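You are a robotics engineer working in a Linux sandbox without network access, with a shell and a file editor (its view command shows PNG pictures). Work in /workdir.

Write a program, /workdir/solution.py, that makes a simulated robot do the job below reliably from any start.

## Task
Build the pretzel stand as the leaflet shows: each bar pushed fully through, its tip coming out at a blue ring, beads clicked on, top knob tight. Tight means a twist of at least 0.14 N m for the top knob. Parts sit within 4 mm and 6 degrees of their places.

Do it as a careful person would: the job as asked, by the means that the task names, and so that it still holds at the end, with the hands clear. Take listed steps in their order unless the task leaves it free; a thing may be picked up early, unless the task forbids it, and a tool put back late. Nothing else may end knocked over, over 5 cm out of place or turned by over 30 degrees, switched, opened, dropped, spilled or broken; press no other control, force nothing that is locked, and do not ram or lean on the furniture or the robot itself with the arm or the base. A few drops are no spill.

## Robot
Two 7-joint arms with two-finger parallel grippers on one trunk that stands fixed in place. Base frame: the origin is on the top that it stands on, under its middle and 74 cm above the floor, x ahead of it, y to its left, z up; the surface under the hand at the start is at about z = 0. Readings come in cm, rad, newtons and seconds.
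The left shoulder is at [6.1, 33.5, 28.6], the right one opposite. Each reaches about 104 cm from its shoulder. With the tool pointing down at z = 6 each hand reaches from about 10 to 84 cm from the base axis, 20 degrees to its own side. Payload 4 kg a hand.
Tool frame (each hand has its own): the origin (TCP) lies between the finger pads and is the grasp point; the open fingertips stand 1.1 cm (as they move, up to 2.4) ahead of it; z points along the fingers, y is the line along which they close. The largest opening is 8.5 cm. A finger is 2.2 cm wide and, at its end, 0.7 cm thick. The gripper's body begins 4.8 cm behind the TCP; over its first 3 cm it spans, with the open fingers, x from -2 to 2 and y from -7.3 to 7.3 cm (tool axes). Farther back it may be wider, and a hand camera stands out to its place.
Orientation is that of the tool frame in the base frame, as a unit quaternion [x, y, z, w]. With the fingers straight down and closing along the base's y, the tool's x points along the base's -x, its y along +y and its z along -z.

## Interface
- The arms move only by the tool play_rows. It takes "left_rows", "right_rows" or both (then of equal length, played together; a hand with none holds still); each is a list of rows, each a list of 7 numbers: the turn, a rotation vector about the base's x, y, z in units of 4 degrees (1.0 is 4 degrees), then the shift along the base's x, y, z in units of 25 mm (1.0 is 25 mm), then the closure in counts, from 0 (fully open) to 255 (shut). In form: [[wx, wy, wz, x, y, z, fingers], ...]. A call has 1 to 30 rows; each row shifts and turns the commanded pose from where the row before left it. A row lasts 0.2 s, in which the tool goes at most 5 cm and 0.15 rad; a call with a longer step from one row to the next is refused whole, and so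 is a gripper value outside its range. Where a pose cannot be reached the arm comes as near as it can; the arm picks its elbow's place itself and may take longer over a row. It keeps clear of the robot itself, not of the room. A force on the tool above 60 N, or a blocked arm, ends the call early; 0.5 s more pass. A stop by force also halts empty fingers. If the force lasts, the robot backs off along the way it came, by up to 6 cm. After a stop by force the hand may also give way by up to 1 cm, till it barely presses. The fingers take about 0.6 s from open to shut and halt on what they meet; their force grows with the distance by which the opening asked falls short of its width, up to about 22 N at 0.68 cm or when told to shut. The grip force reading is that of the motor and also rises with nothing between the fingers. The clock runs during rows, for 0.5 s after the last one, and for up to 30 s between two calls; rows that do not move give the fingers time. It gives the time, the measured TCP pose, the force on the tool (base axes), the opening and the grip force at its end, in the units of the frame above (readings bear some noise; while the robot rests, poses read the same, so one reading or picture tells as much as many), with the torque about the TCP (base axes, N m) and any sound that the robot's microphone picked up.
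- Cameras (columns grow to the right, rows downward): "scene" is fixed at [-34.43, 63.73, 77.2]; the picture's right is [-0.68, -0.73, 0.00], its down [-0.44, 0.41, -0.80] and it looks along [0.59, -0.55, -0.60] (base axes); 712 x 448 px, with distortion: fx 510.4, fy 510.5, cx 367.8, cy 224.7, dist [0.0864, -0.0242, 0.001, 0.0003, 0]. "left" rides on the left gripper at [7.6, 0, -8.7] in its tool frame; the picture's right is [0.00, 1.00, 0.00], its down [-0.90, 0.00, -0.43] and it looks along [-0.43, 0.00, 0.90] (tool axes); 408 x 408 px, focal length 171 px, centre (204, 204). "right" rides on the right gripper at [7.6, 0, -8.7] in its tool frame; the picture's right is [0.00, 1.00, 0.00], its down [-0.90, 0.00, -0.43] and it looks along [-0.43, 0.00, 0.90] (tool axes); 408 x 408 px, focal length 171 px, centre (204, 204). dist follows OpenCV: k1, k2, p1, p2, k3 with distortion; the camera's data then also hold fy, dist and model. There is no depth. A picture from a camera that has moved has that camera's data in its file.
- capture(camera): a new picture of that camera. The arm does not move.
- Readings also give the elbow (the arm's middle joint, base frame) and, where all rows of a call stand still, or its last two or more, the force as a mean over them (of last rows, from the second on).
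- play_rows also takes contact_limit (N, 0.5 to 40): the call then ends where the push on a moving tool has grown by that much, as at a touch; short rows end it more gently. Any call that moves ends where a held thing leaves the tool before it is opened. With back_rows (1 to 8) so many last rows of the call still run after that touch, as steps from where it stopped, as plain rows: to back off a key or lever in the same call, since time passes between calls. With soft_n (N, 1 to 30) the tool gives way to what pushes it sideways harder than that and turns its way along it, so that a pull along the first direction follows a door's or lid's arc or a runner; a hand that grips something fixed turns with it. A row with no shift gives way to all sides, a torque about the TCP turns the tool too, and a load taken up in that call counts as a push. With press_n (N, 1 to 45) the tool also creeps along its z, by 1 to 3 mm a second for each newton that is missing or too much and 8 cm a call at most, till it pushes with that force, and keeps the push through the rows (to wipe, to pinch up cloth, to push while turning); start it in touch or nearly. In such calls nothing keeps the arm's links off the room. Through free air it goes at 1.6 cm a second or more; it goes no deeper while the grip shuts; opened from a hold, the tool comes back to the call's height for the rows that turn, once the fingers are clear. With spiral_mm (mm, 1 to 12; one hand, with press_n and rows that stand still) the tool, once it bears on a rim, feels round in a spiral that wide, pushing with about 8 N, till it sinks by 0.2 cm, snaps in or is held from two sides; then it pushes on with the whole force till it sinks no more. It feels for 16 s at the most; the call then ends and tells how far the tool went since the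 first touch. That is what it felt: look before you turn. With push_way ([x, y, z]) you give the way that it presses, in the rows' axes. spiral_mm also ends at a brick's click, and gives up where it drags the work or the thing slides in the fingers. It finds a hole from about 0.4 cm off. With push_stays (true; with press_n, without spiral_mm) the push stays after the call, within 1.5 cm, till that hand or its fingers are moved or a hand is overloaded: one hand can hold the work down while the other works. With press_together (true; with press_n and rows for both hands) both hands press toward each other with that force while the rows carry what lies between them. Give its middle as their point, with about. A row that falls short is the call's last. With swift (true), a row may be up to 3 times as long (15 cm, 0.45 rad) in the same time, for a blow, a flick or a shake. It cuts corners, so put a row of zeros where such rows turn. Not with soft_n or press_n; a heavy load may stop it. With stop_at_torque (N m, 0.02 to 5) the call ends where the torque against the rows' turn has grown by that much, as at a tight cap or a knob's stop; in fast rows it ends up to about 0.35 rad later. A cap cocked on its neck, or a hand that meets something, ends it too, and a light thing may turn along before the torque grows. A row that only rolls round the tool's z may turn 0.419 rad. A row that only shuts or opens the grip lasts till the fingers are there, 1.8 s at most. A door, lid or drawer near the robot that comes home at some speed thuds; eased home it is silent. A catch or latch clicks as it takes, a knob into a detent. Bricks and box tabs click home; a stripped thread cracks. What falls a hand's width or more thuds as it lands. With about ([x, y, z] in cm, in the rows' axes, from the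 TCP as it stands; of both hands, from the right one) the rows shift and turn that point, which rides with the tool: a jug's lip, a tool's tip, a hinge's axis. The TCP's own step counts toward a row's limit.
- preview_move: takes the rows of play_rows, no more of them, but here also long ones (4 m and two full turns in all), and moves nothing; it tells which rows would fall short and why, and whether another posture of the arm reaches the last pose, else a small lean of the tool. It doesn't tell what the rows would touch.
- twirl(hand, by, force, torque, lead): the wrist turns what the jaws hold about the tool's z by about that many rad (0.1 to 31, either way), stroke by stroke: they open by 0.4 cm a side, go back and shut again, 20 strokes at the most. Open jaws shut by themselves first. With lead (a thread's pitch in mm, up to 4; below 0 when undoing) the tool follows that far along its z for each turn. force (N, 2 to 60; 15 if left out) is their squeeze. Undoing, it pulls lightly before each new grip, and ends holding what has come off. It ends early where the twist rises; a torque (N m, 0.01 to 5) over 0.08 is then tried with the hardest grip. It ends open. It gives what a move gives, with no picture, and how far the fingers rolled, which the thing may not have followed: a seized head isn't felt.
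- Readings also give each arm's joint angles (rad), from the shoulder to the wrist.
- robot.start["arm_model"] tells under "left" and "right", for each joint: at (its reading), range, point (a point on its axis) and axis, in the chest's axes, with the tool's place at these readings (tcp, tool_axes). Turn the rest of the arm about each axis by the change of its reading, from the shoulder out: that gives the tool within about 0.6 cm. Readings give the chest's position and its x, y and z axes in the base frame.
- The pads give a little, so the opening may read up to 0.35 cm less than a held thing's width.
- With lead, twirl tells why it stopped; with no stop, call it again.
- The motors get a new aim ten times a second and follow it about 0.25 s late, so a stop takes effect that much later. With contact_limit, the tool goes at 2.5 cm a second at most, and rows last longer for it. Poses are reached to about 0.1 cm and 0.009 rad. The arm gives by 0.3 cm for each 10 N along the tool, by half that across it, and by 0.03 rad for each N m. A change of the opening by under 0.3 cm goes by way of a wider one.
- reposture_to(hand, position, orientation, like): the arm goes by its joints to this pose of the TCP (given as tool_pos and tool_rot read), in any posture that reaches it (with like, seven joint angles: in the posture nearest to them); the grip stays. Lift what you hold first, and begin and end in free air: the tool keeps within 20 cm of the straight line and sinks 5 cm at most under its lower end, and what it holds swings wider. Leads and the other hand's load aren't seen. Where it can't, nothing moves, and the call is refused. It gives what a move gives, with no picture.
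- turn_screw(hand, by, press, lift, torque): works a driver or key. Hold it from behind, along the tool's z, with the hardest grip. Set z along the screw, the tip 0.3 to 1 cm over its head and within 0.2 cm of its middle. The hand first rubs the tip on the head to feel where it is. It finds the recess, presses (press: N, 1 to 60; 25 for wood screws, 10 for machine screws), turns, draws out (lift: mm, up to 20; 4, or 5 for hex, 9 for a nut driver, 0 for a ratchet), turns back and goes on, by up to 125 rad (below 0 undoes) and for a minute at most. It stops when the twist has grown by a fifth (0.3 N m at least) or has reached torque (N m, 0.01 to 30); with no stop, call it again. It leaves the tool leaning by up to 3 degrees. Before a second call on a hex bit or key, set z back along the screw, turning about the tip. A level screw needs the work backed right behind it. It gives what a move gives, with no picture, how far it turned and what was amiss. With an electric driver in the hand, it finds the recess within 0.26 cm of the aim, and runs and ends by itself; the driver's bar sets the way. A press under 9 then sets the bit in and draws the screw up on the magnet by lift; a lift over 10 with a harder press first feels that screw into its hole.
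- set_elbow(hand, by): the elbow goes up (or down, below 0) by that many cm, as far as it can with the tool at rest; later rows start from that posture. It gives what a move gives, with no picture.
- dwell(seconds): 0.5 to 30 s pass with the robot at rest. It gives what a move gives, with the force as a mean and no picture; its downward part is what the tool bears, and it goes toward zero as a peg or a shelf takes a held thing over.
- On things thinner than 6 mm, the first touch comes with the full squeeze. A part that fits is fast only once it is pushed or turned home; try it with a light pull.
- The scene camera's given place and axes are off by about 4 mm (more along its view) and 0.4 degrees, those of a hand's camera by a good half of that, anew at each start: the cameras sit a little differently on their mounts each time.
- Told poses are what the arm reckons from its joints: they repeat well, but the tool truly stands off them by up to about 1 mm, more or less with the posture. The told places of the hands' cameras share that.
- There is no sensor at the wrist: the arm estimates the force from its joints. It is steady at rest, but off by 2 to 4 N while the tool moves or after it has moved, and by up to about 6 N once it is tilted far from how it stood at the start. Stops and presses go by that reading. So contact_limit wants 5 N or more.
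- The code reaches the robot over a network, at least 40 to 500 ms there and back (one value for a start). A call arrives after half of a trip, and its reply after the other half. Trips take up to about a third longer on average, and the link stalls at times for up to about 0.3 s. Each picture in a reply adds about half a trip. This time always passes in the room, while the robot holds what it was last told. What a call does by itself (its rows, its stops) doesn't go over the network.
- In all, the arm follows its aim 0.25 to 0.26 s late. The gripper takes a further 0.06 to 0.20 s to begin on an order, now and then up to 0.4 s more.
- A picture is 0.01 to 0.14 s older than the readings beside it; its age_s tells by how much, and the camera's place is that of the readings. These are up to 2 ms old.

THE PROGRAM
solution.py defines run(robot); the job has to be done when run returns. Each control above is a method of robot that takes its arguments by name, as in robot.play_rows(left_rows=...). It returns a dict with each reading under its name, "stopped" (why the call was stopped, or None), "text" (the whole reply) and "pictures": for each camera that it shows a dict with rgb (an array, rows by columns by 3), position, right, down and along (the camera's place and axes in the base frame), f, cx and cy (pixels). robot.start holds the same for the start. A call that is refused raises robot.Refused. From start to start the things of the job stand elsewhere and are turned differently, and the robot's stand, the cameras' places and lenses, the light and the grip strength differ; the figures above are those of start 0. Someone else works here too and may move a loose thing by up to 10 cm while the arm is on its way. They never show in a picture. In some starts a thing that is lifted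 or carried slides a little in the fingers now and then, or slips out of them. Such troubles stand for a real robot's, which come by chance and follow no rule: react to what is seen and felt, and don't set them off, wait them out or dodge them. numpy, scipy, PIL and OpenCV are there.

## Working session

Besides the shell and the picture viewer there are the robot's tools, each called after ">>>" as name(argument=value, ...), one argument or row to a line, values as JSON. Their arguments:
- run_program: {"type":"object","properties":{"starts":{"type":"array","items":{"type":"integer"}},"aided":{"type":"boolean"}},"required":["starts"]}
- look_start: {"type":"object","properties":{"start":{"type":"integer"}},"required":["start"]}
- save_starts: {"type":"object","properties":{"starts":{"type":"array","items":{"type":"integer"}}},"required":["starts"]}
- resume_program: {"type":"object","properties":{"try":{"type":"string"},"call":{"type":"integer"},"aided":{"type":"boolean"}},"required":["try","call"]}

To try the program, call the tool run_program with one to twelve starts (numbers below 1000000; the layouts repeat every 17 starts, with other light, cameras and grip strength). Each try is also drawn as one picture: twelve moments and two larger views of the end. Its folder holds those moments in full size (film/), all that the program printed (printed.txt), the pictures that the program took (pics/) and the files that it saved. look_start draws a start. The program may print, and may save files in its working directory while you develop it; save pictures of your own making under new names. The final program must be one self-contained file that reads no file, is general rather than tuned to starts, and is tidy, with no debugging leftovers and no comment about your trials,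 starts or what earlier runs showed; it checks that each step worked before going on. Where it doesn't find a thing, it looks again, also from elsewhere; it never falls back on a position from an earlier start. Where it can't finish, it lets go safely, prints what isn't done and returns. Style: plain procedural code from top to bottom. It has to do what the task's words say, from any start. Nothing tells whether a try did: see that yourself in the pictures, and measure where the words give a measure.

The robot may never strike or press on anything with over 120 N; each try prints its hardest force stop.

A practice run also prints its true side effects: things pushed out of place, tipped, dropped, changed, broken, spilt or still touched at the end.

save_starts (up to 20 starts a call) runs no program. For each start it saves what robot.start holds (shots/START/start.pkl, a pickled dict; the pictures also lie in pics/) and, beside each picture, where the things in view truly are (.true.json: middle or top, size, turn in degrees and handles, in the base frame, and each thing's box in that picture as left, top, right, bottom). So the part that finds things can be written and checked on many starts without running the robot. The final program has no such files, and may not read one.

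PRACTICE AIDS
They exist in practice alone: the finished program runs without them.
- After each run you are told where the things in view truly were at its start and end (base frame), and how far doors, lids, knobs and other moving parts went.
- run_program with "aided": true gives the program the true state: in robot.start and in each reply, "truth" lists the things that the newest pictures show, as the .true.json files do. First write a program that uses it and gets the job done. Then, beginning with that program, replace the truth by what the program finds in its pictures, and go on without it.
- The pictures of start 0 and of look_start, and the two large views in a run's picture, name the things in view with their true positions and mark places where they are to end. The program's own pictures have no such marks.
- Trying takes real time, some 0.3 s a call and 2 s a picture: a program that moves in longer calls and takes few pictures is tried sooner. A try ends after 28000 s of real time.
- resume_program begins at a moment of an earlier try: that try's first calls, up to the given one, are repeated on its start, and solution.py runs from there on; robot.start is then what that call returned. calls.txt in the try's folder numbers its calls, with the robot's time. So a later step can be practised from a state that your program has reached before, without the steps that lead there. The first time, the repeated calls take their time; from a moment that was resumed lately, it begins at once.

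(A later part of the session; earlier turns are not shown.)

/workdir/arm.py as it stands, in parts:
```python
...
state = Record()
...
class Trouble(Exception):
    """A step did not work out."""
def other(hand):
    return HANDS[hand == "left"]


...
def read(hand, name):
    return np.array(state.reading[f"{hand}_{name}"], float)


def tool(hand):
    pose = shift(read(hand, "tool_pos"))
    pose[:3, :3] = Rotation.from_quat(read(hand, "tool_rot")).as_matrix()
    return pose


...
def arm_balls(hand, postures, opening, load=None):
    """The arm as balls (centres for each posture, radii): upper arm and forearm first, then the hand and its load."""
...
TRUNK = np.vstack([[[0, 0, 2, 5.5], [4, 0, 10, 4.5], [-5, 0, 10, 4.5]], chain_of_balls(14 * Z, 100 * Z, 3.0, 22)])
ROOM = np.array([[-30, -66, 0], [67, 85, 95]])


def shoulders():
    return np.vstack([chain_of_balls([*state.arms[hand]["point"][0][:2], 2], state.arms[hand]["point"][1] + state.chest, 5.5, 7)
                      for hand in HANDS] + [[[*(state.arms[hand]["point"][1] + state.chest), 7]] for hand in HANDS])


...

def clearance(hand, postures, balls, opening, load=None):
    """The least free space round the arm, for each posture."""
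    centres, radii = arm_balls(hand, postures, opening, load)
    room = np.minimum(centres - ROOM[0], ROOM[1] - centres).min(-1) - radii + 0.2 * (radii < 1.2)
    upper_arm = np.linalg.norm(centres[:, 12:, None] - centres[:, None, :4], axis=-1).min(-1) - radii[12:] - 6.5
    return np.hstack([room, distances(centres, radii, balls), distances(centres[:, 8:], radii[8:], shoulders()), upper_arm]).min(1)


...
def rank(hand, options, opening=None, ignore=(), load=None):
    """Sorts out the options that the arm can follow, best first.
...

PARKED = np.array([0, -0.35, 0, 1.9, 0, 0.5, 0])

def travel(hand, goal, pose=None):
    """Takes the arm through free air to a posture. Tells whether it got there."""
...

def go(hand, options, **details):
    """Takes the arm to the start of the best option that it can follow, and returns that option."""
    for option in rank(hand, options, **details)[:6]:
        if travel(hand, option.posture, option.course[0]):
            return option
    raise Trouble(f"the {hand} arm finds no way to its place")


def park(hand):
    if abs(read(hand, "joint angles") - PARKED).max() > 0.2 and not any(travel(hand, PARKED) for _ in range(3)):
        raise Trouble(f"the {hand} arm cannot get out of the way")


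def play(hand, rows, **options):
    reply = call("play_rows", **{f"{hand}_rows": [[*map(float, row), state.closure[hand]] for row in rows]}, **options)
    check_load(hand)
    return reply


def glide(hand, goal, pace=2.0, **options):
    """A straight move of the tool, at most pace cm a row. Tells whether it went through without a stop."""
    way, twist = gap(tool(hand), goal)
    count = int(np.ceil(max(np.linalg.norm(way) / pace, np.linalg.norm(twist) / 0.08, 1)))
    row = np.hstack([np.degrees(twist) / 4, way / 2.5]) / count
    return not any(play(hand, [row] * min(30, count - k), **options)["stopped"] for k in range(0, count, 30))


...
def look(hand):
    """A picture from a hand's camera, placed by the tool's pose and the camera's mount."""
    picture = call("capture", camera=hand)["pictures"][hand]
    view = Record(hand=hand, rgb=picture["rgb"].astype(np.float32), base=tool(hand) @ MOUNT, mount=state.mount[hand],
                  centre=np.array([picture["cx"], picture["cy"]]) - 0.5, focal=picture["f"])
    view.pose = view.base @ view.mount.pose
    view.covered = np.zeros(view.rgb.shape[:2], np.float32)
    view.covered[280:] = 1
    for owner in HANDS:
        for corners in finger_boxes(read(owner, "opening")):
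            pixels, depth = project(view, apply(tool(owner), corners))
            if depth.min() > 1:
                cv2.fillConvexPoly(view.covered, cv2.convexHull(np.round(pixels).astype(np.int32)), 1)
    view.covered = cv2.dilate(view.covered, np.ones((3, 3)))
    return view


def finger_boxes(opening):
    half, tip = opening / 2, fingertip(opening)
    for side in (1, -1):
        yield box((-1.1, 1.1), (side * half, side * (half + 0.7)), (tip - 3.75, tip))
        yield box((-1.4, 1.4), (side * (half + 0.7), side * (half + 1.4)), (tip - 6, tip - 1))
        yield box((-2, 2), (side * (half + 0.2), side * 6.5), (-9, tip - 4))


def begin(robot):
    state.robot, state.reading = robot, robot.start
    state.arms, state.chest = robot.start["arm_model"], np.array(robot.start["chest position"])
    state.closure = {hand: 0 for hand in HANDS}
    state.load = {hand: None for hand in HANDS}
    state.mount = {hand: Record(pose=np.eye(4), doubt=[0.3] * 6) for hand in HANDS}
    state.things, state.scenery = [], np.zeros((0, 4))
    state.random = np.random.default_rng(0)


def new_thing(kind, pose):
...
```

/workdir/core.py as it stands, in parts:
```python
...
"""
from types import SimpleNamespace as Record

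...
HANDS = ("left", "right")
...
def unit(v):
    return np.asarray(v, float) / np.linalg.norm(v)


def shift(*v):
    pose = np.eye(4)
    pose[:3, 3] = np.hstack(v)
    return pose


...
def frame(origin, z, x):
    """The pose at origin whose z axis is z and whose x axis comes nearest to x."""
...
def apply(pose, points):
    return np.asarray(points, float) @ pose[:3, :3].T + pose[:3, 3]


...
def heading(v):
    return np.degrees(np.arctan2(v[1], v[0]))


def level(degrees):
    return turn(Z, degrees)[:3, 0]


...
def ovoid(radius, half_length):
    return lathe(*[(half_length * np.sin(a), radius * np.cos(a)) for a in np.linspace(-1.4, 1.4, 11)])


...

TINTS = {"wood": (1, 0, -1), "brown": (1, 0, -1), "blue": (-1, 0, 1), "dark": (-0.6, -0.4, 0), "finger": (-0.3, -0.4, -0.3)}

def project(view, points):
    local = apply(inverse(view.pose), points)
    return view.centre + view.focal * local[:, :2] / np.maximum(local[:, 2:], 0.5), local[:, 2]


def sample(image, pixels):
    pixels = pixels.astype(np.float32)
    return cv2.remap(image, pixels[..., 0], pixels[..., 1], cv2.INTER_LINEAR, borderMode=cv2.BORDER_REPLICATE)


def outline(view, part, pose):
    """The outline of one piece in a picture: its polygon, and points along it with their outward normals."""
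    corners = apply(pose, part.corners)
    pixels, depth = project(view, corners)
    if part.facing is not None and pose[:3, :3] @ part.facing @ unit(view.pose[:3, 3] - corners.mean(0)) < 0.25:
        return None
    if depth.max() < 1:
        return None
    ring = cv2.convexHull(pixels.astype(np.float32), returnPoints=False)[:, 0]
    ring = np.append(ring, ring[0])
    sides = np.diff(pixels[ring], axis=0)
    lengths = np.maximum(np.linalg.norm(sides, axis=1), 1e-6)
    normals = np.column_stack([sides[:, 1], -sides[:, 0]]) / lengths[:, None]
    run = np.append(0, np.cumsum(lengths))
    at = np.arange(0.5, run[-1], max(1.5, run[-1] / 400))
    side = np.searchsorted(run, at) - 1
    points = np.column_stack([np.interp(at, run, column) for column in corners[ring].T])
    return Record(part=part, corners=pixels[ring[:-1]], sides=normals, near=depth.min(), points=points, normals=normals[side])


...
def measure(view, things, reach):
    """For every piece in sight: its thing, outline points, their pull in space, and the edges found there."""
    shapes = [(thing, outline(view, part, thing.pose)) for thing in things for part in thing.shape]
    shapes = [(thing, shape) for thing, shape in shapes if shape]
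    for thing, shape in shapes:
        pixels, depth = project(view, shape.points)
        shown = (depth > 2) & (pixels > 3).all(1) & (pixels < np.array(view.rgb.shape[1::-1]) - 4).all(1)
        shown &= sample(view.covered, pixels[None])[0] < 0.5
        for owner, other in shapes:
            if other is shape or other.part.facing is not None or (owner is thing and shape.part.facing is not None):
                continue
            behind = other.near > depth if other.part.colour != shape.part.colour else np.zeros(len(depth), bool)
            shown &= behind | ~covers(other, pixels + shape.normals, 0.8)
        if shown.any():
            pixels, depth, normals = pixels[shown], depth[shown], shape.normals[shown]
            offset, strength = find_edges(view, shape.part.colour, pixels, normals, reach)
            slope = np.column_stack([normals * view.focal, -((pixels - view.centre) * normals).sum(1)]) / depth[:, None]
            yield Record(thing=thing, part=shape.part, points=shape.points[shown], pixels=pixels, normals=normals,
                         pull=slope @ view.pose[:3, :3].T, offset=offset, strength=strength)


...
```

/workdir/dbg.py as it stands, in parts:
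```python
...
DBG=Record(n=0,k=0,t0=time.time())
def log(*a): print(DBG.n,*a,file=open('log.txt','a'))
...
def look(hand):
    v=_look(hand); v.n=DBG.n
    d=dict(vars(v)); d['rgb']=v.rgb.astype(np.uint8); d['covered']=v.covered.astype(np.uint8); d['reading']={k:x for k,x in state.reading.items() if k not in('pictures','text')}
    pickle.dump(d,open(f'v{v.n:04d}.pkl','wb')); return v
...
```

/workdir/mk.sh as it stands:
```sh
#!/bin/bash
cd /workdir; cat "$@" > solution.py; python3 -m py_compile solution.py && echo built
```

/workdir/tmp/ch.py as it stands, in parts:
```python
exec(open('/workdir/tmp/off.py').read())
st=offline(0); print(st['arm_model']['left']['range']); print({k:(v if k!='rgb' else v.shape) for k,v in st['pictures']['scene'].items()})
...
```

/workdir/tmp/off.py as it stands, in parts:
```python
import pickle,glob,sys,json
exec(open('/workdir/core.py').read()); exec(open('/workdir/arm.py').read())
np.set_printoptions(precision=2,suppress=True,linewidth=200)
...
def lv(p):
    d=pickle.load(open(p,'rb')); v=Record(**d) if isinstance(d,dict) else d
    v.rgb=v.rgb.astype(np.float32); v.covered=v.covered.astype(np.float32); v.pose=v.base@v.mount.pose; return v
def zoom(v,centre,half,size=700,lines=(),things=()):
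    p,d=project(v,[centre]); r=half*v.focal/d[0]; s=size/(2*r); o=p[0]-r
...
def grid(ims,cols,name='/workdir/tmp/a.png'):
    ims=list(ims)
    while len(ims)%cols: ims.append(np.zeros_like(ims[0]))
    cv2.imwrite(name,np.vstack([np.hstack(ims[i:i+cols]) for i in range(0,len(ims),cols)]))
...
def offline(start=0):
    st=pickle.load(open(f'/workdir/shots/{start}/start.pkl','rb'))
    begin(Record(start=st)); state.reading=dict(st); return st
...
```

View /workdir/tmp/a.png

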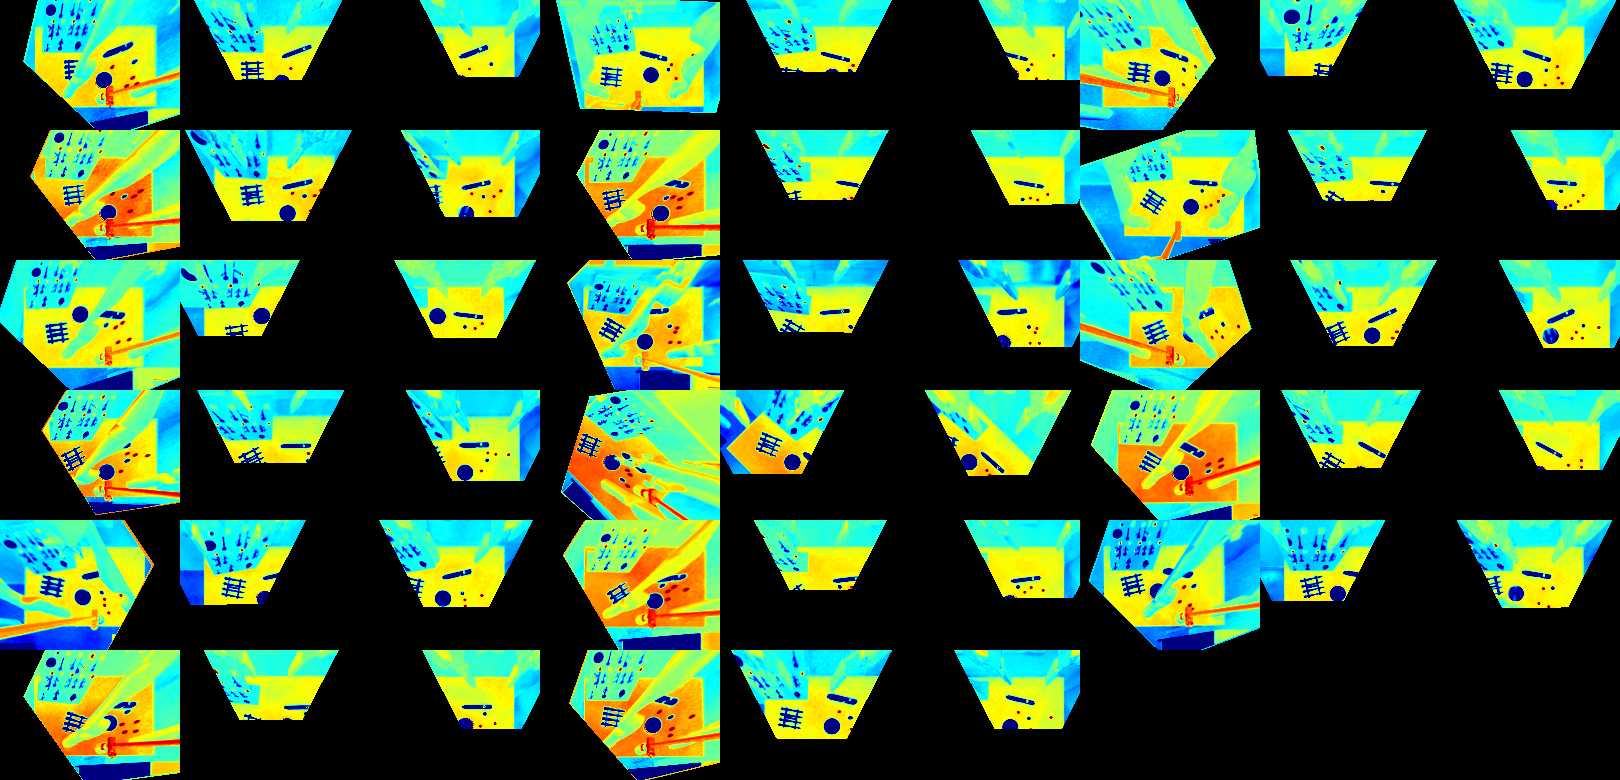

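```bash
cd /workdir && mkdir -p old && cp core.py arm.py dbg.py e*.py old/ && python3 - <<'E'
import re
s=open('core.py').read()
s=s.replace('''        shown &= sample(view.covered, pixels[None])[0] < 0.5
''','''        shown &= sample(view.cover, pixels[None])[0] > depth
''')
s=s.replace(''', "finger": (-0.3, -0.4, -0.3)}''','}')
s=s.replace('''def outline(view, part, pose):''','''def cover(view, solids):
    """Notes in the view how near these convex solids are, so that what lies behind them counts as hidden."""
    for corners in solids:
        pixels, depth = project(view, corners)
        if depth.max() > 1:
            mask = np.zeros(view.cover.shape, np.uint8)
            cv2.fillConvexPoly(mask, cv2.convexHull(np.round(pixels).astype(np.int32)), 1)
            np.minimum(view.cover, depth.min(), out=view.cover, where=cv2.dilate(mask, np.ones((3, 3))) > 0)


def outline(view, part, pose):''')
open('core.py','w').write(s)
s=open('arm.py').read()
s=s.replace('''ROOM = np.array([[-30, -66, 0], [67, 85, 95]])
''','')
s=s.replace('''    room = np.minimum(centres - ROOM[0], ROOM[1] - centres).min(-1) - radii + 0.2 * (radii < 1.2)
''','''    room = np.minimum(-outside(state.room, centres), outside(state.leaflet, centres)) - radii + 0.2 * (radii < 1.2)
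''')
s=s.replace('''def clearance(hand, postures''','''def plane(normal, point):
    return np.append(unit(normal), unit(normal) @ point)


def outside(planes, points):
    """How far points lie outside the convex space behind these planes."""
    return (points @ planes[:, :3].T - planes[:, 3]).max(-1)


def clearance(hand, postures''')
i=s.index('def park(hand):'); j=s.index('def play(')
s=s[:i]+'''def park(hand):
    """Takes the hand high up and out to its own side."""
    side, shoulder = 1 if hand == "left" else -1, state.arms[hand]["point"][0][:2]
    go(hand, [Record(cost=abs(a - 15) / 10, course=[frame(shoulder + 24 * level(side * a)[:2], -Z, -level(side * a)) @ shift(0, 0, -HIGH)])
              for a in range(-75, 46, 15)])


'''.replace('frame(shoulder + 24 * level(side * a)[:2], -Z, -level(side * a)) @ shift(0, 0, -HIGH)','frame([*shoulder, HIGH] + 24 * level(side * a), -Z, -X)')+s[j:]
s=s.replace('PARKED = np.array([0, -0.35, 0, 1.9, 0, 0.5, 0])','HIGH = 40')
i=s.index('    view.covered = np.zeros'); j=s.index('def finger_boxes')
s=s[:i]+'''    view.cover = np.full(view.rgb.shape[:2], 1000, np.float32)
    view.cover[280:] = 0
    balls = [TRUNK, shoulders()]
    for owner in HANDS:
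        cover(view, [apply(tool(owner), corners) for corners in finger_boxes(read(owner, "opening"))])
        centres, radii = arm_balls(owner, read(owner, "joint angles")[None], read(owner, "opening"))
        balls.append(np.column_stack([centres[0], radii])[:12 if owner == hand else None])
    cover(view, [ball[:3] + ovoid(ball[3], ball[3])[::3] * 1.1 for ball in np.vstack(balls) if ball[3] > 1.8])
    return view


'''+s[j:]
s=s.replace('''    state.things, state.scenery = [], np.zeros((0, 4))
''','''    state.things, state.scenery = [], np.zeros((0, 4))
    state.leaflet = np.array([plane(-X, 25 * X), plane(Z, 28 * Z)])
    state.table_tone = {}
''')
open('arm.py','w').write(s)
s=open('dbg.py').read()
s=s.replace("d['covered']=v.covered.astype(np.uint8)","d['cover']=v.cover.astype(np.float16)")
open('dbg.py','w').write(s)
s=open('tmp/off.py').read()
s=s.replace("v.covered=v.covered.astype(np.float32); v.pose=v.base@v.mount.pose; return v\ndef zoom","v.cover=v.cover.astype(np.float32); v.pose=v.base@v.mount.pose; return v\ndef zoom")
s=s.replace("exec(open('/workdir/arm.py').read())","exec(open('/workdir/arm.py').read()); exec(open('/workdir/see.py').read())")
open('tmp/off.py','w').write(s)
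E
cat > see.py <<'E'


# ---------------------------------------------------------------- the table from above

CELL = 0.25
CELLS = np.stack(np.meshgrid(np.arange(-15, 95, CELL), np.arange(-80, 85, CELL), 0.0, indexing="ij"), -1)[:, :, 0]


def from_above(view, height):
    """A view laid onto a level plane: for each cell its warmth and brightness (as logarithms), and whether it shows."""
    pixels, depth = project(view, (CELLS + height * Z).reshape(-1, 3))
    pixels, depth = pixels.reshape(*CELLS.shape[:2], 2), depth.reshape(CELLS.shape[:2])
    shown = (depth > 2) & (pixels > 1).all(-1) & (pixels < np.array(view.rgb.shape[1::-1]) - 2).all(-1)
    red, _, blue = np.log(sample(cv2.GaussianBlur(view.rgb, (0, 0), 0.8), pixels) + 3).transpose(2, 0, 1)
    return red - blue, red, shown & (sample(view.cover, pixels) > depth)


def colours(view, height):
    """Which cells show, and which of them have each colour. Colours are judged against the table before the trunk."""
    warmth, brightness, shown = from_above(view, height)
    if view.hand not in state.table_tone:
        table = shown & (abs(CELLS[..., 0] - 28) < 17) & (abs(CELLS[..., 1]) < 35)
        state.table_tone[view.hand] = np.median(warmth[table]), np.median(brightness[table])
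    warmth, brightness = warmth - state.table_tone[view.hand][0], brightness - state.table_tone[view.hand][1]
    masks = {"table": abs(warmth) < 0.1, "paper": abs(warmth - 0.25) < 0.15, "blue": warmth < -0.4,
             "wood": (warmth > 0.4) & (brightness > 0.2), "brown": (warmth > 0.4) & (brightness < 0.2)}
    return shown, {colour: mask & shown for colour, mask in masks.items()}


def largest_patch(mask, width):
    """The cells of the largest patch that is at least this wide."""
    mask = cv2.morphologyEx(mask.astype(np.uint8), cv2.MORPH_OPEN, np.ones((int(width / CELL) | 1,) * 2))
    count, labels, sizes, _ = cv2.connectedComponentsWithStats(mask)
    if count < 2:
        raise Trouble("the table and the leaflet cannot be made out")
    return CELLS[labels == 1 + sizes[1:, cv2.CC_STAT_AREA].argmax()]


def straight_side(points, headings):
    """Of these outward headings, the one along which the points end in the longest straight edge."""
    reach = points @ np.array([level(a) for a in headings]).T
    return level(headings[(reach > np.percentile(reach, 99.8, axis=0) - 1.5).sum(0).argmax()])


def find_room(views):
    """The table stands in a corner: walls run along its far and right sides."""
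    points = largest_patch(np.any([colours(view, 0)[1]["table"] for view in views], 0), 3)[::7]
    ahead = straight_side(points, np.arange(-45, 45, 0.5))
    points = np.vstack([points, shoulders()[:, :3]])
    sides = [ahead, np.cross(ahead, Z), -ahead, np.cross(Z, ahead)]
    state.table = np.array([[*side, (points @ side).max()] for side in sides])
    state.room = np.vstack([state.table + np.outer([-1.5, -1.5, 25, 30], [0, 0, 0, 1]), plane(-Z, 0 * Z), plane(Z, 100 * Z)])


def look_down(hand, x, y):
    """A picture from high over this place or from near it, in a list that is empty if the arm cannot get there."""
    places = [np.array([x + dx, y + dy, HIGH]) for dx in (0, -6, -12, 6) for dy in (0, -6, 6, -12, 12)]
    try:
        go(hand, [Record(cost=np.hypot(*(place[:2] - (x, y))) / 3, course=[frame(place, -Z, -X)]) for place in places])
    except Trouble:
        return []
    return [look(hand)]


def overview():
    """Pictures of the whole table, with the hands parked afterwards."""
    views = []
    for hand in HANDS:
        park(hand)
        views.append(look(hand))
    for hand, side in zip(HANDS, (1, -1)):
        for x, y in ((50, 42), (50, 10), (28, 12)):
            views += look_down(hand, x, side * y)
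        park(hand)
    return views
E
cat > t1.py <<'E'
def run(robot):
    begin(robot)
    for hand in HANDS:
        glide(hand, shift(0,0,HIGH-tool(hand)[2,3])@tool(hand))
    vs=[look(h) for h in HANDS]
    find_room(vs); log(state.table)
    vs+=overview()
    find_room(vs); log(state.table, time.time()-DBG.t0)
E
cat > tmp/r1.py <<'E'
exec(open('/workdir/tmp/off.py').read())
import time
for s in range(17):
    st=offline(s)
    def call(name,camera): return {'pictures':st['pictures']}
    t=time.time(); vs=[look(h) for h in HANDS]; t1=time.time()
    find_room(vs); print(s,round(heading(state.table[0]),1),state.table[:,3],state.table_tone,round(t1-t,2),round(time.time()-t1,2))
E
python3 tmp/r1.py
```

```text
0 0.5 [73.15 55.04 -5.33 56.11] {'left': (np.float32(-0.08864498), np.float32(4.774484)), 'right': (np.float32(-0.06718016), np.float32(4.7816696))} 0.14 0.13
1 -0.5 [73.24 64.56 -5.71 44.13] {'left': (np.float32(-0.08334494), np.float32(5.019248)), 'right': (np.float32(-0.1948266), np.float32(5.1185846))} 0.2 0.13
2 -3.0 [73.38 42.5  -4.05 77.76] {'left': (np.float32(-0.13513017), np.float32(5.0281916)), 'right': (np.float32(-0.09887838), np.float32(4.9565783))} 0.2 0.15
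3 0.5 [73.47 55.56 -5.39 64.38] {'left': (np.float32(0.084839344), np.float32(4.955234)), 'right': (np.float32(-0.004980564), np.float32(5.255752))} 0.2 0.15
4 0.5 [72.81 65.03 -5.71 35.6 ] {'left': (np.float32(-0.08999848), np.float32(5.0122533)), 'right': (np.float32(-0.06412125), np.float32(5.0987706))} 0.19 0.13
5 0.0 [73.   64.75 -6.   43.25] {'left': (np.float32(-0.065535545), np.float32(5.154374)), 'right': (np.float32(-0.13071728), np.float32(4.975017))} 0.19 0.13
6 2.0 [74.52 46.52 -4.84 74.11] {'left': (np.float32(-0.09136057), np.float32(4.9919877)), 'right': (np.float32(-0.15208673), np.float32(5.1172004))} 0.14 0.12
7 0.5 [72.59 64.93 -5.71 48.85] {'left': (np.float32(-0.049916267), np.float32(4.8142776)), 'right': (np.float32(-0.001329422), np.float32(5.249278))} 0.14 0.11
8 0.5 [72.89 70.69 -5.71 40.61] {'left': (np.float32(-0.15670276), np.float32(5.0605025)), 'right': (np.float32(-0.06683731), np.float32(5.3447847))} 0.2 0.14
9 0.5 [72.39 60.03 -5.71 54.34] {'left': (np.float32(-0.08901596), np.float32(4.674494)), 'right': (np.float32(0.024512291), np.float32(5.045213))} 0.2 0.14
10 -45.0 [43.31 19.09 36.77 94.75] {'left': (np.float32(-0.12026167), np.float32(4.6562967)), 'right': (np.float32(-0.10093117), np.float32(4.5779243))} 0.14 0.13
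11 0.5 [68.45 60.46 -5.32 49.37] {'left': (np.float32(-0.009851456), np.float32(5.0117326)), 'right': (np.float32(-0.17024136), np.float32(5.0594754))} 0.21 0.13
12 0.5 [72.89 45.09 -5.71 74.86] {'left': (np.float32(-0.05325365), np.float32(4.923064)), 'right': (np.float32(-0.007377863), np.float32(4.969119))} 0.14 0.11
13 0.5 [72.88 64.83 -5.71 37.1 ] {'left': (np.float32(0.008143663), np.float32(5.086218)), 'right': (np.float32(-0.009973526), np.float32(5.207152))} 0.13 0.11
14 1.5 [72.78 45.43 -5.13 74.44] {'left': (np.float32(-0.19536495), np.float32(5.015409)), 'right': (np.float32(-0.1786809), np.float32(5.1618304))} 0.18 0.14
15 0.5 [73.68 55.02 -5.28 46.36] {'left': (np.float32(-0.17451954), np.float32(4.9321146)), 'right': (np.float32(-0.112710714), np.float32(5.138451))} 0.19 0.13
16 -0.5 [72.98 64.03 -5.71 54.92] {'left': (np.float32(-0.043558836), np.float32(4.981015)), 'right': (np.float32(0.02243352), np.float32(4.959173))} 0.21 0.15
```

```bash
cd /workdir && python3 - <<'E'
s=open('see.py').read()
s=s.replace("np.arange(-45, 45, 0.5)","np.arange(-65, 25, 0.5)")
s=s.replace('''    points = np.vstack([points, shoulders()[:, :3]])
    sides = [ahead, np.cross(ahead, Z), -ahead, np.cross(Z, ahead)]
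    state.table = np.array([[*side, (points @ side).max()] for side in sides])
''','''    sides = [ahead, np.cross(ahead, Z), -ahead, np.cross(Z, ahead)]
    state.table = np.array([[*side, max((points @ side).max(), (shoulders()[:, :3] @ side).max() + 10)] for side in sides])
''')
open('see.py','w').write(s)
E
./mk.sh core.py arm.py see.py dbg.py t1.py
```

```text
built
```

>>> run_program(
  starts=[0,10,2],
  aided=true,
)

```text
start 0: the program ran to its end; ended at 149 s after 55 calls; force stops 0; side effects: none; picture: runs/025_start0/film.png
truly, at the start (base frame, cm): round foot middle [17.7, -1.7, 1.5], turned -162.0 degrees; square post middle [47.1, -15.6, 1.5], turned -71.0 degrees; hanging bar middle [20.7, 25.3, 2.0], turned -177.0 degrees; hanging bar middle [25.7, 25.5, 2.0], turned 3.0 degrees; hanging bar middle [30.9, 25.8, 2.0], turned 3.0 degrees; hanging bar middle [36.1, 26.0, 2.0], turned 3.0 degrees; end bead middle [31.1, -10.7, 1.1], turned 108.0 degrees; end bead middle [20.5, -30.7, 1.1], turned 48.0 degrees; end bead middle [12.7, -24.9, 1.1], turned 81.0 degrees; end bead middle [14.6, -34.6, 1.1], turned -177.0 degrees; top knob middle [35.6, -31.7, 1.8], turned -75.0 degrees; leaflet middle [56.2, 36.7, 13.3], turned -91.0 degrees; bar rest middle [28.4, 26.1, 1.0], turned -87.0 degrees
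truly, at the end (base frame, cm): round foot middle [17.7, -1.7, 1.5], turned -162.0 degrees; square post middle [47.1, -15.6, 1.5], turned -71.0 degrees; hanging bar middle [20.7, 25.3, 2.0], turned -177.0 degrees; hanging bar middle [25.7, 25.5, 2.0], turned 3.0 degrees; hanging bar middle [30.9, 25.8, 2.0], turned 3.0 degrees; hanging bar middle [36.1, 26.0, 2.0], turned 3.0 degrees; end bead middle [31.1, -10.7, 1.1], turned 108.0 degrees; end bead middle [20.5, -30.7, 1.1], turned 48.0 degrees; end bead middle [12.7, -24.9, 1.1], turned 81.0 degrees; end bead middle [14.6, -34.6, 1.1], turned -177.0 degrees; top knob middle [35.6, -31.7, 1.8], turned -75.0 degrees; leaflet middle [56.2, 36.7, 13.3], turned -91.0 degrees; bar rest middle [28.4, 26.1, 1.0], turned -87.0 degrees

start 10: the program crashed; ended at 8 s after 7 calls; force stops 0; side effects: none; picture: runs/025_start10/film.png
truly, at the start (base frame, cm): round foot middle [27.6, 28.4, 1.5], turned 60.0 degrees; square post middle [27.3, 6.3, 1.5], turned -133.0 degrees; hanging bar middle [37.0, 53.4, 2.0], turned 158.0 degrees; hanging bar middle [41.7, 51.5, 2.0], turned -22.0 degrees; hanging bar middle [46.6, 49.6, 2.0], turned -22.0 degrees; hanging bar middle [51.4, 47.7, 2.0], turned -22.0 degrees; end bead middle [19.6, 12.0, 1.1], turned 60.0 degrees; end bead middle [15.1, 9.3, 1.1], turned 66.0 degrees; end bead middle [3.8, 11.6, 1.1], turned -51.0 degrees; top knob middle [10.4, 17.6, 1.8], turned 120.0 degrees; bar rest middle [44.4, 50.9, 1.0], turned -112.0 degrees; leaflet middle [69.3, 33.1, 13.3], turned -131.0 degrees
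truly, at the end (base frame, cm): round foot middle [27.6, 28.4, 1.5], turned 60.0 degrees; square post middle [27.3, 6.3, 1.5], turned -133.0 degrees; hanging bar middle [37.0, 53.4, 2.0], turned 158.0 degrees; hanging bar middle [41.7, 51.5, 2.0], turned -22.0 degrees; hanging bar middle [46.6, 49.6, 2.0], turned -22.0 degrees; hanging bar middle [51.4, 47.7, 2.0], turned -22.0 degrees; end bead middle [19.6, 12.0, 1.1], turned 60.0 degrees; end bead middle [15.1, 9.3, 1.1], turned 66.0 degrees; end bead middle [3.8, 11.6, 1.1], turned -51.0 degrees; top knob middle [10.4, 17.6, 1.8], turned 120.0 degrees; bar rest middle [44.4, 50.9, 1.0], turned -112.0 degrees
Traceback (most recent call last):
  File "solution.py", line 726, in run
    vs+=overview()
        ~~~~~~~~^^
  File "solution.py", line 672, in overview
    park(hand)
    ~~~~^^^^^^
  File "solution.py", line 516, in park
    go(hand, [Record(cost=abs(a - 15) / 10, course=[frame([*shoulder, HIGH] + 24 * level(side * a), -Z, -X)])
    ~~^^^^^^^^^^^^^^^^^^^^^^^^^^^^^^^^^^^^^^^^^^^^^^^^^^^^^^^^^^^^^^^^^^^^^^^^^^^^^^^^^^^^^^^^^^^^^^^^^^^^^^^
  File "solution.py", line 510, in go
    raise Trouble(f"the {hand} arm finds no way to its place")
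<run_path>.Trouble: the right arm finds no way to its place

start 2: the program ran to its end; ended at 129 s after 48 calls; force stops 0; side effects: none; picture: runs/025_start2/film.png
truly, at the start (base frame, cm): round foot middle [20.3, 14.4, 1.5], turned 0.0 degrees; square post middle [42.9, 2.6, 1.5], turned -110.0 degrees; hanging bar middle [18.4, 37.1, 2.0], turned 174.0 degrees; hanging bar middle [23.4, 36.6, 2.0], turned -6.0 degrees; hanging bar middle [28.6, 36.0, 2.0], turned -6.0 degrees; hanging bar middle [33.7, 35.4, 2.0], turned -6.0 degrees; end bead middle [14.5, -5.7, 1.1], turned -14.0 degrees; end bead middle [21.5, -18.4, 1.1], turned 100.0 degrees; end bead middle [32.6, -17.5, 1.1], turned -66.0 degrees; end bead middle [16.4, -22.2, 1.1], turned 153.0 degrees; top knob middle [29.1, -6.5, 1.8], turned 60.0 degrees; leaflet middle [59.2, 48.2, 13.3], turned -83.0 degrees; bar rest middle [26.1, 36.7, 1.0], turned -96.0 degrees
truly, at the end (base frame, cm): round foot middle [20.3, 14.4, 1.5], turned 0.0 degrees; square post middle [42.9, 2.6, 1.5], turned -110.0 degrees; hanging bar middle [18.4, 37.1, 2.0], turned 174.0 degrees; hanging bar middle [23.4, 36.6, 2.0], turned -6.0 degrees; hanging bar middle [28.6, 36.0, 2.0], turned -6.0 degrees; hanging bar middle [33.7, 35.4, 2.0], turned -6.0 degrees; end bead middle [14.5, -5.7, 1.1], turned -14.0 degrees; end bead middle [21.5, -18.4, 1.1], turned 100.0 degrees; end bead middle [32.6, -17.5, 1.1], turned -66.0 degrees; end bead middle [16.4, -22.2, 1.1], turned 153.0 degrees; top knob middle [29.1, -6.5, 1.8], turned 60.0 degrees; bar rest middle [26.1, 36.7, 1.0], turned -96.0 degrees; leaflet middle [59.2, 48.2, 13.3], turned -83.0 degrees
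```

```bash
cd /workdir && cat runs/025_start10/log.txt; cat runs/025_start10/calls.log | cut -c1-220; cat runs/025_start0/log.txt; grep -c . runs/025_start0/calls.log;  cut -c1-200 runs/025_start0/calls.log | awk '{print $1,$2,$4,$5,$6,$7,$8,$20,$21,$22,$23,$24,$25,$26,$27}'; python3 - <<'E'
exec(open('/workdir/tmp/off.py').read())
ims=[]
for f in sorted(glob.glob('runs/025_start0/v*.pkl')):
    v=lv(f); im=v.rgb[...,::-1].copy(); im[v.cover<500]=im[v.cover<500]*.6+[0,0,100]; ims.append(im.astype(np.uint8))
grid(ims,4)
E
```

```text
4 [[ 0.71 -0.7   0.   43.91]
 [-0.7  -0.71  0.   29.33]
 [-0.71  0.7  -0.   36.27]
 [ 0.7   0.71 -0.   95.83]]
1 play play_rows l 1.4 [41.26, 52.28, 39.98] F [0.6, 0.9, -0.1] T [-0.1, 0.19, -0.01] op 8.52 q [0.02, 0.23, 0.7, 1.34, -0.15, 1.62, -2.48]  
2 play play_rows r 3.3 [37.58, 1.19, 39.95] F [2.2, 2.2, -2.2] T [-0.18, 0.35, 0.24] op 8.52 q [0.8, 0.37, -0.04, 1.1, 0.01, 1.67, 2.31]  
5 travel reposture_to l 6.1 [35.21, 46.42, 40.75] F [2.4, -0.1, 0.9] T [0.1, 0.43, -0.05] op 8.52 q [-0.32, 0.02, 0.22, 1.52, -0.11, 1.62, -2.61]  
6 travel reposture_to l 8.4 [29.2, 39.21, 39.98] F [0.7, -0.1, 1.4] T [0.07, 0.18, -0.02] op 8.52 q [-0.88, -0.19, -0.46, 1.71, -0.08, 1.61, -2.72]  
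4 [[ 1.    0.01  0.   72.93]
 [ 0.01 -1.    0.   55.38]
 [-1.   -0.01 -0.    4.67]
 [-0.01  1.    0.   64.37]]
55 [[ 1.    0.01  0.   73.33]
 [ 0.01 -1.    0.   56.09]
 [-1.   -0.01 -0.    4.67]
 [-0.01  1.    0.   64.94]] 204.3439769744873
45
1 play l 1.7 [44.61, 11.01, 40.03] [0.15, 0.37, -0.59, 1.16, 0.2, 1.66, 2.46] 
2 play r 3.8 [45.79, -29.26, 40.04] [-0.73, 0.6, -1.58, 1.3, 0.62, 1.79, 2.45] 
5 travel l 8.5 [44.17, 18.08, 40.78] [-0.01, 0.27, -0.54, 1.26, 0.14, 1.65, 1.6] 
6 travel l 11.9 [42.47, 24.29, 41.29] [-0.18, 0.18, -0.53, 1.34, 0.1, 1.64, 0.74] 
7 travel l 15.3 [39.84, 29.67, 41.43] [-0.29, 0.09, -0.44, 1.44, 0.05, 1.64, -0.13] 
8 travel l 18.8 [36.53, 33.98, 41.26] [-0.34, -0.01, -0.31, 1.53, 0.01, 1.63, -1.0] 
9 travel l 22.3 [32.84, 37.17, 40.74] [-0.6, -0.1, -0.39, 1.62, -0.03, 1.61, -1.87] 
10 travel l 25.6 [29.22, 39.21, 40.04] [-0.88, -0.19, -0.47, 1.7, -0.08, 1.61, -2.72] 
12 travel r 29.9 [41.06, -32.57, 39.33] [-0.75, 0.42, -1.36, 1.4, 0.5, 1.8, 1.49] 
13 travel r 33.4 [38.36, -34.53, 39.0] [-0.77, 0.29, -1.17, 1.45, 0.37, 1.76, 0.63] 
14 travel r 36.7 [35.67, -36.22, 39.03] [-0.75, 0.15, -0.92, 1.51, 0.24, 1.72, -0.22] 
15 travel r 40.2 [33.17, -37.48, 39.38] [-0.75, 0.04, -0.73, 1.57, 0.13, 1.69, -1.1] 
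16 travel r 43.7 [31.03, -38.43, 40.02] [-0.84, -0.09, -0.61, 1.63, 0.02, 1.66, -1.98] 
17 travel r 47.1 [29.37, -39.07, 41.11] [-0.87, -0.21, -0.44, 1.68, -0.1, 1.62, -2.84] 
18 travel r 48.4 [29.13, -39.22, 40.0] [-0.84, -0.19, -0.44, 1.7, -0.08, 1.61, -2.73] 
20 travel l 52.2 [50.03, 41.98, 39.98] [0.09, 0.34, 0.46, 1.18, -0.15, 1.66, -2.81] 
22 travel l 56.2 [51.57, 36.95, 39.87] [0.13, 0.35, 0.35, 1.14, -0.11, 1.66, -1.9] 
23 travel l 59.8 [52.52, 31.62, 39.79] [0.2, 0.38, 0.27, 1.11, -0.09, 1.67, -1.0] 
24 travel l 63.3 [52.86, 26.16, 39.75] [0.29, 0.4, 0.24, 1.08, -0.08, 1.68, -0.07] 
25 travel l 66.9 [52.55, 20.74, 39.84] [0.33, 0.42, 0.11, 1.04, -0.03, 1.69, 0.82] 
26 travel l 70.5 [51.57, 15.37, 39.9] [0.39, 0.44, 0.03, 1.0, -0.0, 1.71, 1.74] 
27 travel l 74.0 [49.96, 10.03, 39.98] [0.45, 0.46, -0.05, 0.97, 0.03, 1.72, 2.65] 
29 travel l 77.0 [27.98, 11.96, 40.01] [0.62, -0.02, -0.13, 1.58, 0.0, 1.58, 2.39] 
31 travel l 80.9 [30.34, 16.84, 40.19] [0.5, -0.05, -0.07, 1.61, -0.01, 1.59, 1.52] 
32 travel l 84.3 [31.81, 21.78, 40.31] [0.23, -0.08, -0.14, 1.62, -0.02, 1.59, 0.67] 
33 travel l 87.7 [32.26, 26.59, 40.35] [-0.1, -0.11, -0.28, 1.64, -0.04, 1.59, -0.18] 
34 travel l 91.0 [31.9, 31.19, 40.28] [-0.34, -0.14, -0.32, 1.67, -0.05, 1.6, -1.02] 
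35 travel l 94.4 [30.89, 35.45, 40.2] [-0.56, -0.16, -0.36, 1.69, -0.06, 1.6, -1.89] 
36 travel l 97.8 [29.2, 39.26, 40.07] [-0.86, -0.19, -0.45, 1.7, -0.08, 1.61, -2.72] 
37 travel r 98.9 [28.48, -36.83, 39.63] [-0.83, -0.2, -0.44, 1.73, -0.12, 1.63, -2.72] 
38 travel r 101.2 [41.33, -41.33, 42.57] [-0.35, 0.08, 0.0, 1.41, -0.14, 1.61, -2.74] 
39 travel r 103.2 [50.08, -41.99, 39.99] [0.09, 0.34, 0.45, 1.17, -0.15, 1.66, -2.81] 
41 travel r 107.3 [51.62, -36.82, 39.97] [0.14, 0.35, 0.35, 1.14, -0.11, 1.67, -1.91] 
42 travel r 110.8 [52.51, -31.52, 39.87] [0.21, 0.38, 0.29, 1.11, -0.09, 1.68, -1.0] 
43 travel r 114.5 [52.86, -26.16, 39.88] [0.28, 0.39, 0.22, 1.07, -0.07, 1.69, -0.08] 
44 travel r 118.0 [52.52, -20.69, 39.82] [0.31, 0.42, 0.09, 1.03, -0.02, 1.7, 0.82] 
45 travel r 121.6 [51.57, -15.32, 39.88] [0.4, 0.44, 0.05, 1.01, -0.01, 1.7, 1.74] 
46 travel r 125.1 [50.04, -9.99, 39.97] [0.46, 0.46, -0.04, 0.97, 0.02, 1.72, 2.65] 
48 travel r 128.1 [27.98, -11.97, 39.99] [0.69, -0.02, -0.08, 1.58, 0.0, 1.58, 2.38] 
50 travel r 131.9 [30.32, -16.88, 40.17] [0.56, -0.05, -0.01, 1.61, -0.01, 1.58, 1.52] 
51 travel r 135.2 [31.7, -21.76, 40.27] [0.26, -0.08, -0.13, 1.63, -0.02, 1.59, 0.67] 
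52 travel r 138.6 [32.24, -26.65, 40.3] [-0.08, -0.11, -0.26, 1.65, -0.04, 1.59, -0.18] 
53 travel r 142.0 [31.9, -31.29, 40.3] [-0.33, -0.14, -0.3, 1.67, -0.06, 1.6, -1.02] 
54 travel r 145.4 [30.82, -35.43, 40.24] [-0.56, -0.16, -0.35, 1.69, -0.06, 1.6, -1.89] 
55 travel r 148.8 [29.13, -39.27, 40.0] [-0.86, -0.2, -0.44, 1.71, -0.09, 1.6, -2.72] 
```

View /workdir/tmp/a.png

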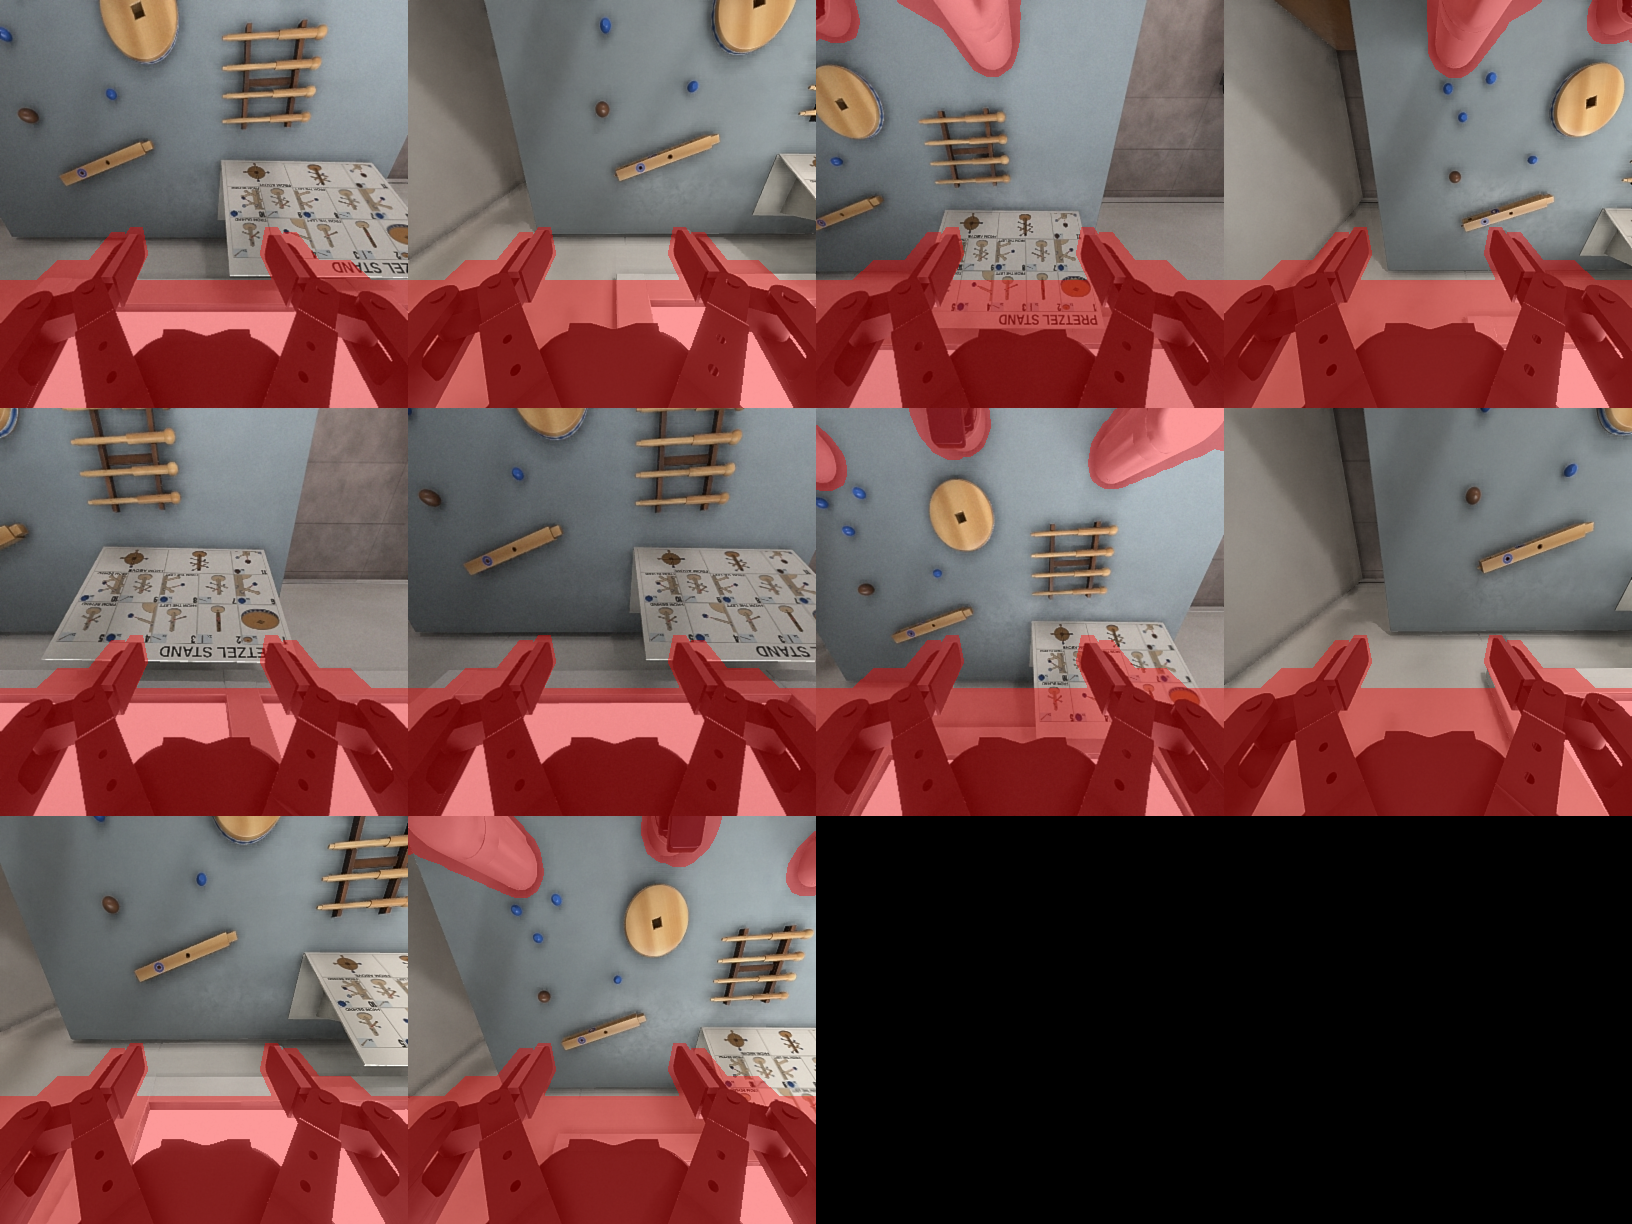

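```bash
cd /workdir; ls runs/025_start0/pics | wc -l; ls -la --time-style=full-iso runs/025_start0/*.pkl runs/025_start2/*.pkl runs/025_start10/*.pkl runs/025_start*/film.png | awk '{print $7,$9}'; tail -1 runs/025_start2/log.txt; head -20 runs/025_start0/calls.txt; ps aux --sort=-%cpu | head -5
```

```text
26
00:00:00.000000000 runs/025_start0/film.png
22:04:21.790721442 runs/025_start0/v0003.pkl
22:04:23.149157508 runs/025_start0/v0004.pkl
22:04:49.997813187 runs/025_start0/v0011.pkl
22:05:19.089148376 runs/025_start0/v0019.pkl
22:05:25.370179629 runs/025_start0/v0021.pkl
22:05:54.395649813 runs/025_start0/v0028.pkl
22:05:59.038759924 runs/025_start0/v0030.pkl
22:06:36.571958024 runs/025_start0/v0040.pkl
22:07:07.483027627 runs/025_start0/v0047.pkl
22:07:12.485482452 runs/025_start0/v0049.pkl
00:00:00.000000000 runs/025_start10/film.png
22:04:23.382331032 runs/025_start10/v0003.pkl
22:04:24.247355450 runs/025_start10/v0004.pkl
22:04:31.326357735 runs/025_start10/v0007.pkl
00:00:00.000000000 runs/025_start2/film.png
22:04:19.921731411 runs/025_start2/v0003.pkl
22:04:21.101715575 runs/025_start2/v0004.pkl
22:04:26.827495126 runs/025_start2/v0006.pkl
22:04:51.722999361 runs/025_start2/v0013.pkl
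22:04:57.205409208 runs/025_start2/v0015.pkl
22:05:24.885941296 runs/025_start2/v0022.pkl
22:05:30.110078220 runs/025_start2/v0024.pkl
22:06:29.050831104 runs/025_start2/v0039.pkl
22:06:34.326086071 runs/025_start2/v0041.pkl
 [ 0.01  1.   -0.   75.25]] 168.99524569511414
1 1.7 s play_rows
2 3.8 s play_rows
3 4.1 s capture
4 4.6 s capture
5 8.5 s reposture_to
6 11.9 s reposture_to
7 15.3 s reposture_to
8 18.8 s reposture_to
9 22.3 s reposture_to
10 25.6 s reposture_to
11 25.9 s capture
12 29.9 s reposture_to
13 33.4 s reposture_to
14 36.7 s reposture_to
15 40.2 s reposture_to
16 43.7 s reposture_to
17 47.1 s reposture_to
18 48.4 s reposture_to
19 48.6 s capture
20 52.2 s reposture_to
USER       PID %CPU %MEM    VSZ   RSS TTY      STAT START   TIME COMMAND
root         1  0.2  0.3  65284 13068 ?        S<Ll 19:56   0:22 /process_api --firecracker-init --addr 0.0.0.0:2024 --max-ws-buffer-size 32768 --block-local-connections --log-vsock-port 5002 --control-vsock-port 5001 --listen-vsock-port 2024 --tcp-readiness-only --auth-required
root      3261  0.2  0.0      0     0 ?        I    22:03   0:00 [kdamond.0]
root      1735  0.0  0.0      0     0 ?        I    20:39   0:00 [kworker/1:2-mm_percpu_wq]
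```

```bash
cd /workdir && python3 - <<'E'
s=open('see.py').read()
i=s.index('def look_down(')
s=s[:i]+'''def look_round(hand, spot):
    """Pictures all round from over this spot or near it. Only the wrist rolls, so they also show how the camera sits."""
    steps = sorted(([x, y, 0] for x in range(-18, 19, 6) for y in range(-18, 19, 6)), key=np.linalg.norm)
    option = go(hand, [Record(cost=np.linalg.norm(step) / 2, way=way,
                              course=[frame(np.add(spot, step), -Z, level(a + way * b)) for b in range(0, 289, 36)])
                       for step in steps for way in (1, -1) for a in range(0, 360, 30)])
    views = [look(hand)]
    for _ in range(4):
        play(hand, [[0, 0, option.way * 6, 0, 0, 0]] * 3)
        views.append(look(hand))
    return views


def overview(spots):
    """Pictures of the whole table, with the hands parked afterwards."""
    views = []
    for hand, spot in zip(HANDS, spots):
        park(other(hand))
        views += look_round(hand, [*spot, HIGH])
    return views
'''
open('see.py','w').write(s)
s=open('arm.py').read()
i=s.index('def go(hand'); j=s.index('def play(')
s=s[:i]+'''def choices(hand, options, **details):
    """The options that the arm can follow, worked out in batches from the cheapest on."""
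    options = sorted(options, key=lambda option: option.cost)
    for k in range(0, len(options), 48):
        yield from rank(hand, options[k:k + 48], **details)[:4]


def go(hand, options, **details):
    """Takes the arm to the start of the best option that it can follow, and returns that option."""
    for option in islice(choices(hand, options, **details), 8):
        if travel(hand, option.posture, option.course[0]):
            return option
    raise Trouble(f"the {hand} arm finds no way to its place")


def park(hand):
    """Takes the hand high up and out to its own side, unless it is there."""
    side, shoulder = 1 if hand == "left" else -1, [*state.arms[hand]["point"][0][:2], HIGH]
    here = tool(hand)
    if here[2, 3] < HIGH - 1 or here[2, 2] > -0.95 or np.linalg.norm(here[:3, 3] - shoulder) > 25:
        go(hand, [Record(cost=abs(a - 15) / 10, course=[frame(shoulder + 24 * level(side * a), -Z, level(b))])
                  for a in range(-75, 46, 15) for b in range(0, 360, 30)])


'''+s[j:]
s=s.replace("def clearance(hand, postures, balls, opening, load=None):","def clearance(hand, postures, balls, opening, load=None):")
open('arm.py','w').write(s)
s=open('core.py').read()
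s=s.replace("from types import","from itertools import islice\nfrom types import")
open('core.py','w').write(s)
E
cat > t1.py <<'E'
def run(robot):
    begin(robot)
    for hand in HANDS:
        glide(hand, shift(0,0,HIGH-tool(hand)[2,3])@tool(hand))
    vs=[look(h) for h in HANDS]
    find_room(vs); log(state.table)
    vs+=overview([(36,20),(36,-20)])
    find_room(vs); log(state.table, time.time()-DBG.t0, time.process_time())
    T={}
    for c in ('scene','left','right'):
        for t in call('capture',camera=c)['truth']: T[(t['name'],tuple(t['centre']))]=t
    T=list(T.values()); pickle.dump(T,open('truth.pkl','wb'))
    p=[t for t in T if t['name']=='square post'][0]; f=[t for t in T if t['name']=='round foot'][0]; l=[t for t in T if t['name']=='leaflet'][0]
    n=level(l['yaw']-90); c=np.array([*l['centre'][:2],0])+9.7*n; s=np.cross(n,Z)
    state.leaflet=np.array([plane(n*.87+Z*.5,c),plane(Z,27*Z),plane(s,c+21*s),plane(-s,c-21*s)])
    for h in ('right','left'):
        park(other(h))
        look_round(h,[*(np.array(p['centre'][:2])*.5+np.array(f['centre'][:2])*.5),14])
    log(time.time()-DBG.t0, time.process_time())
E
./mk.sh core.py arm.py see.py dbg.py t1.py
```

```text
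built
```

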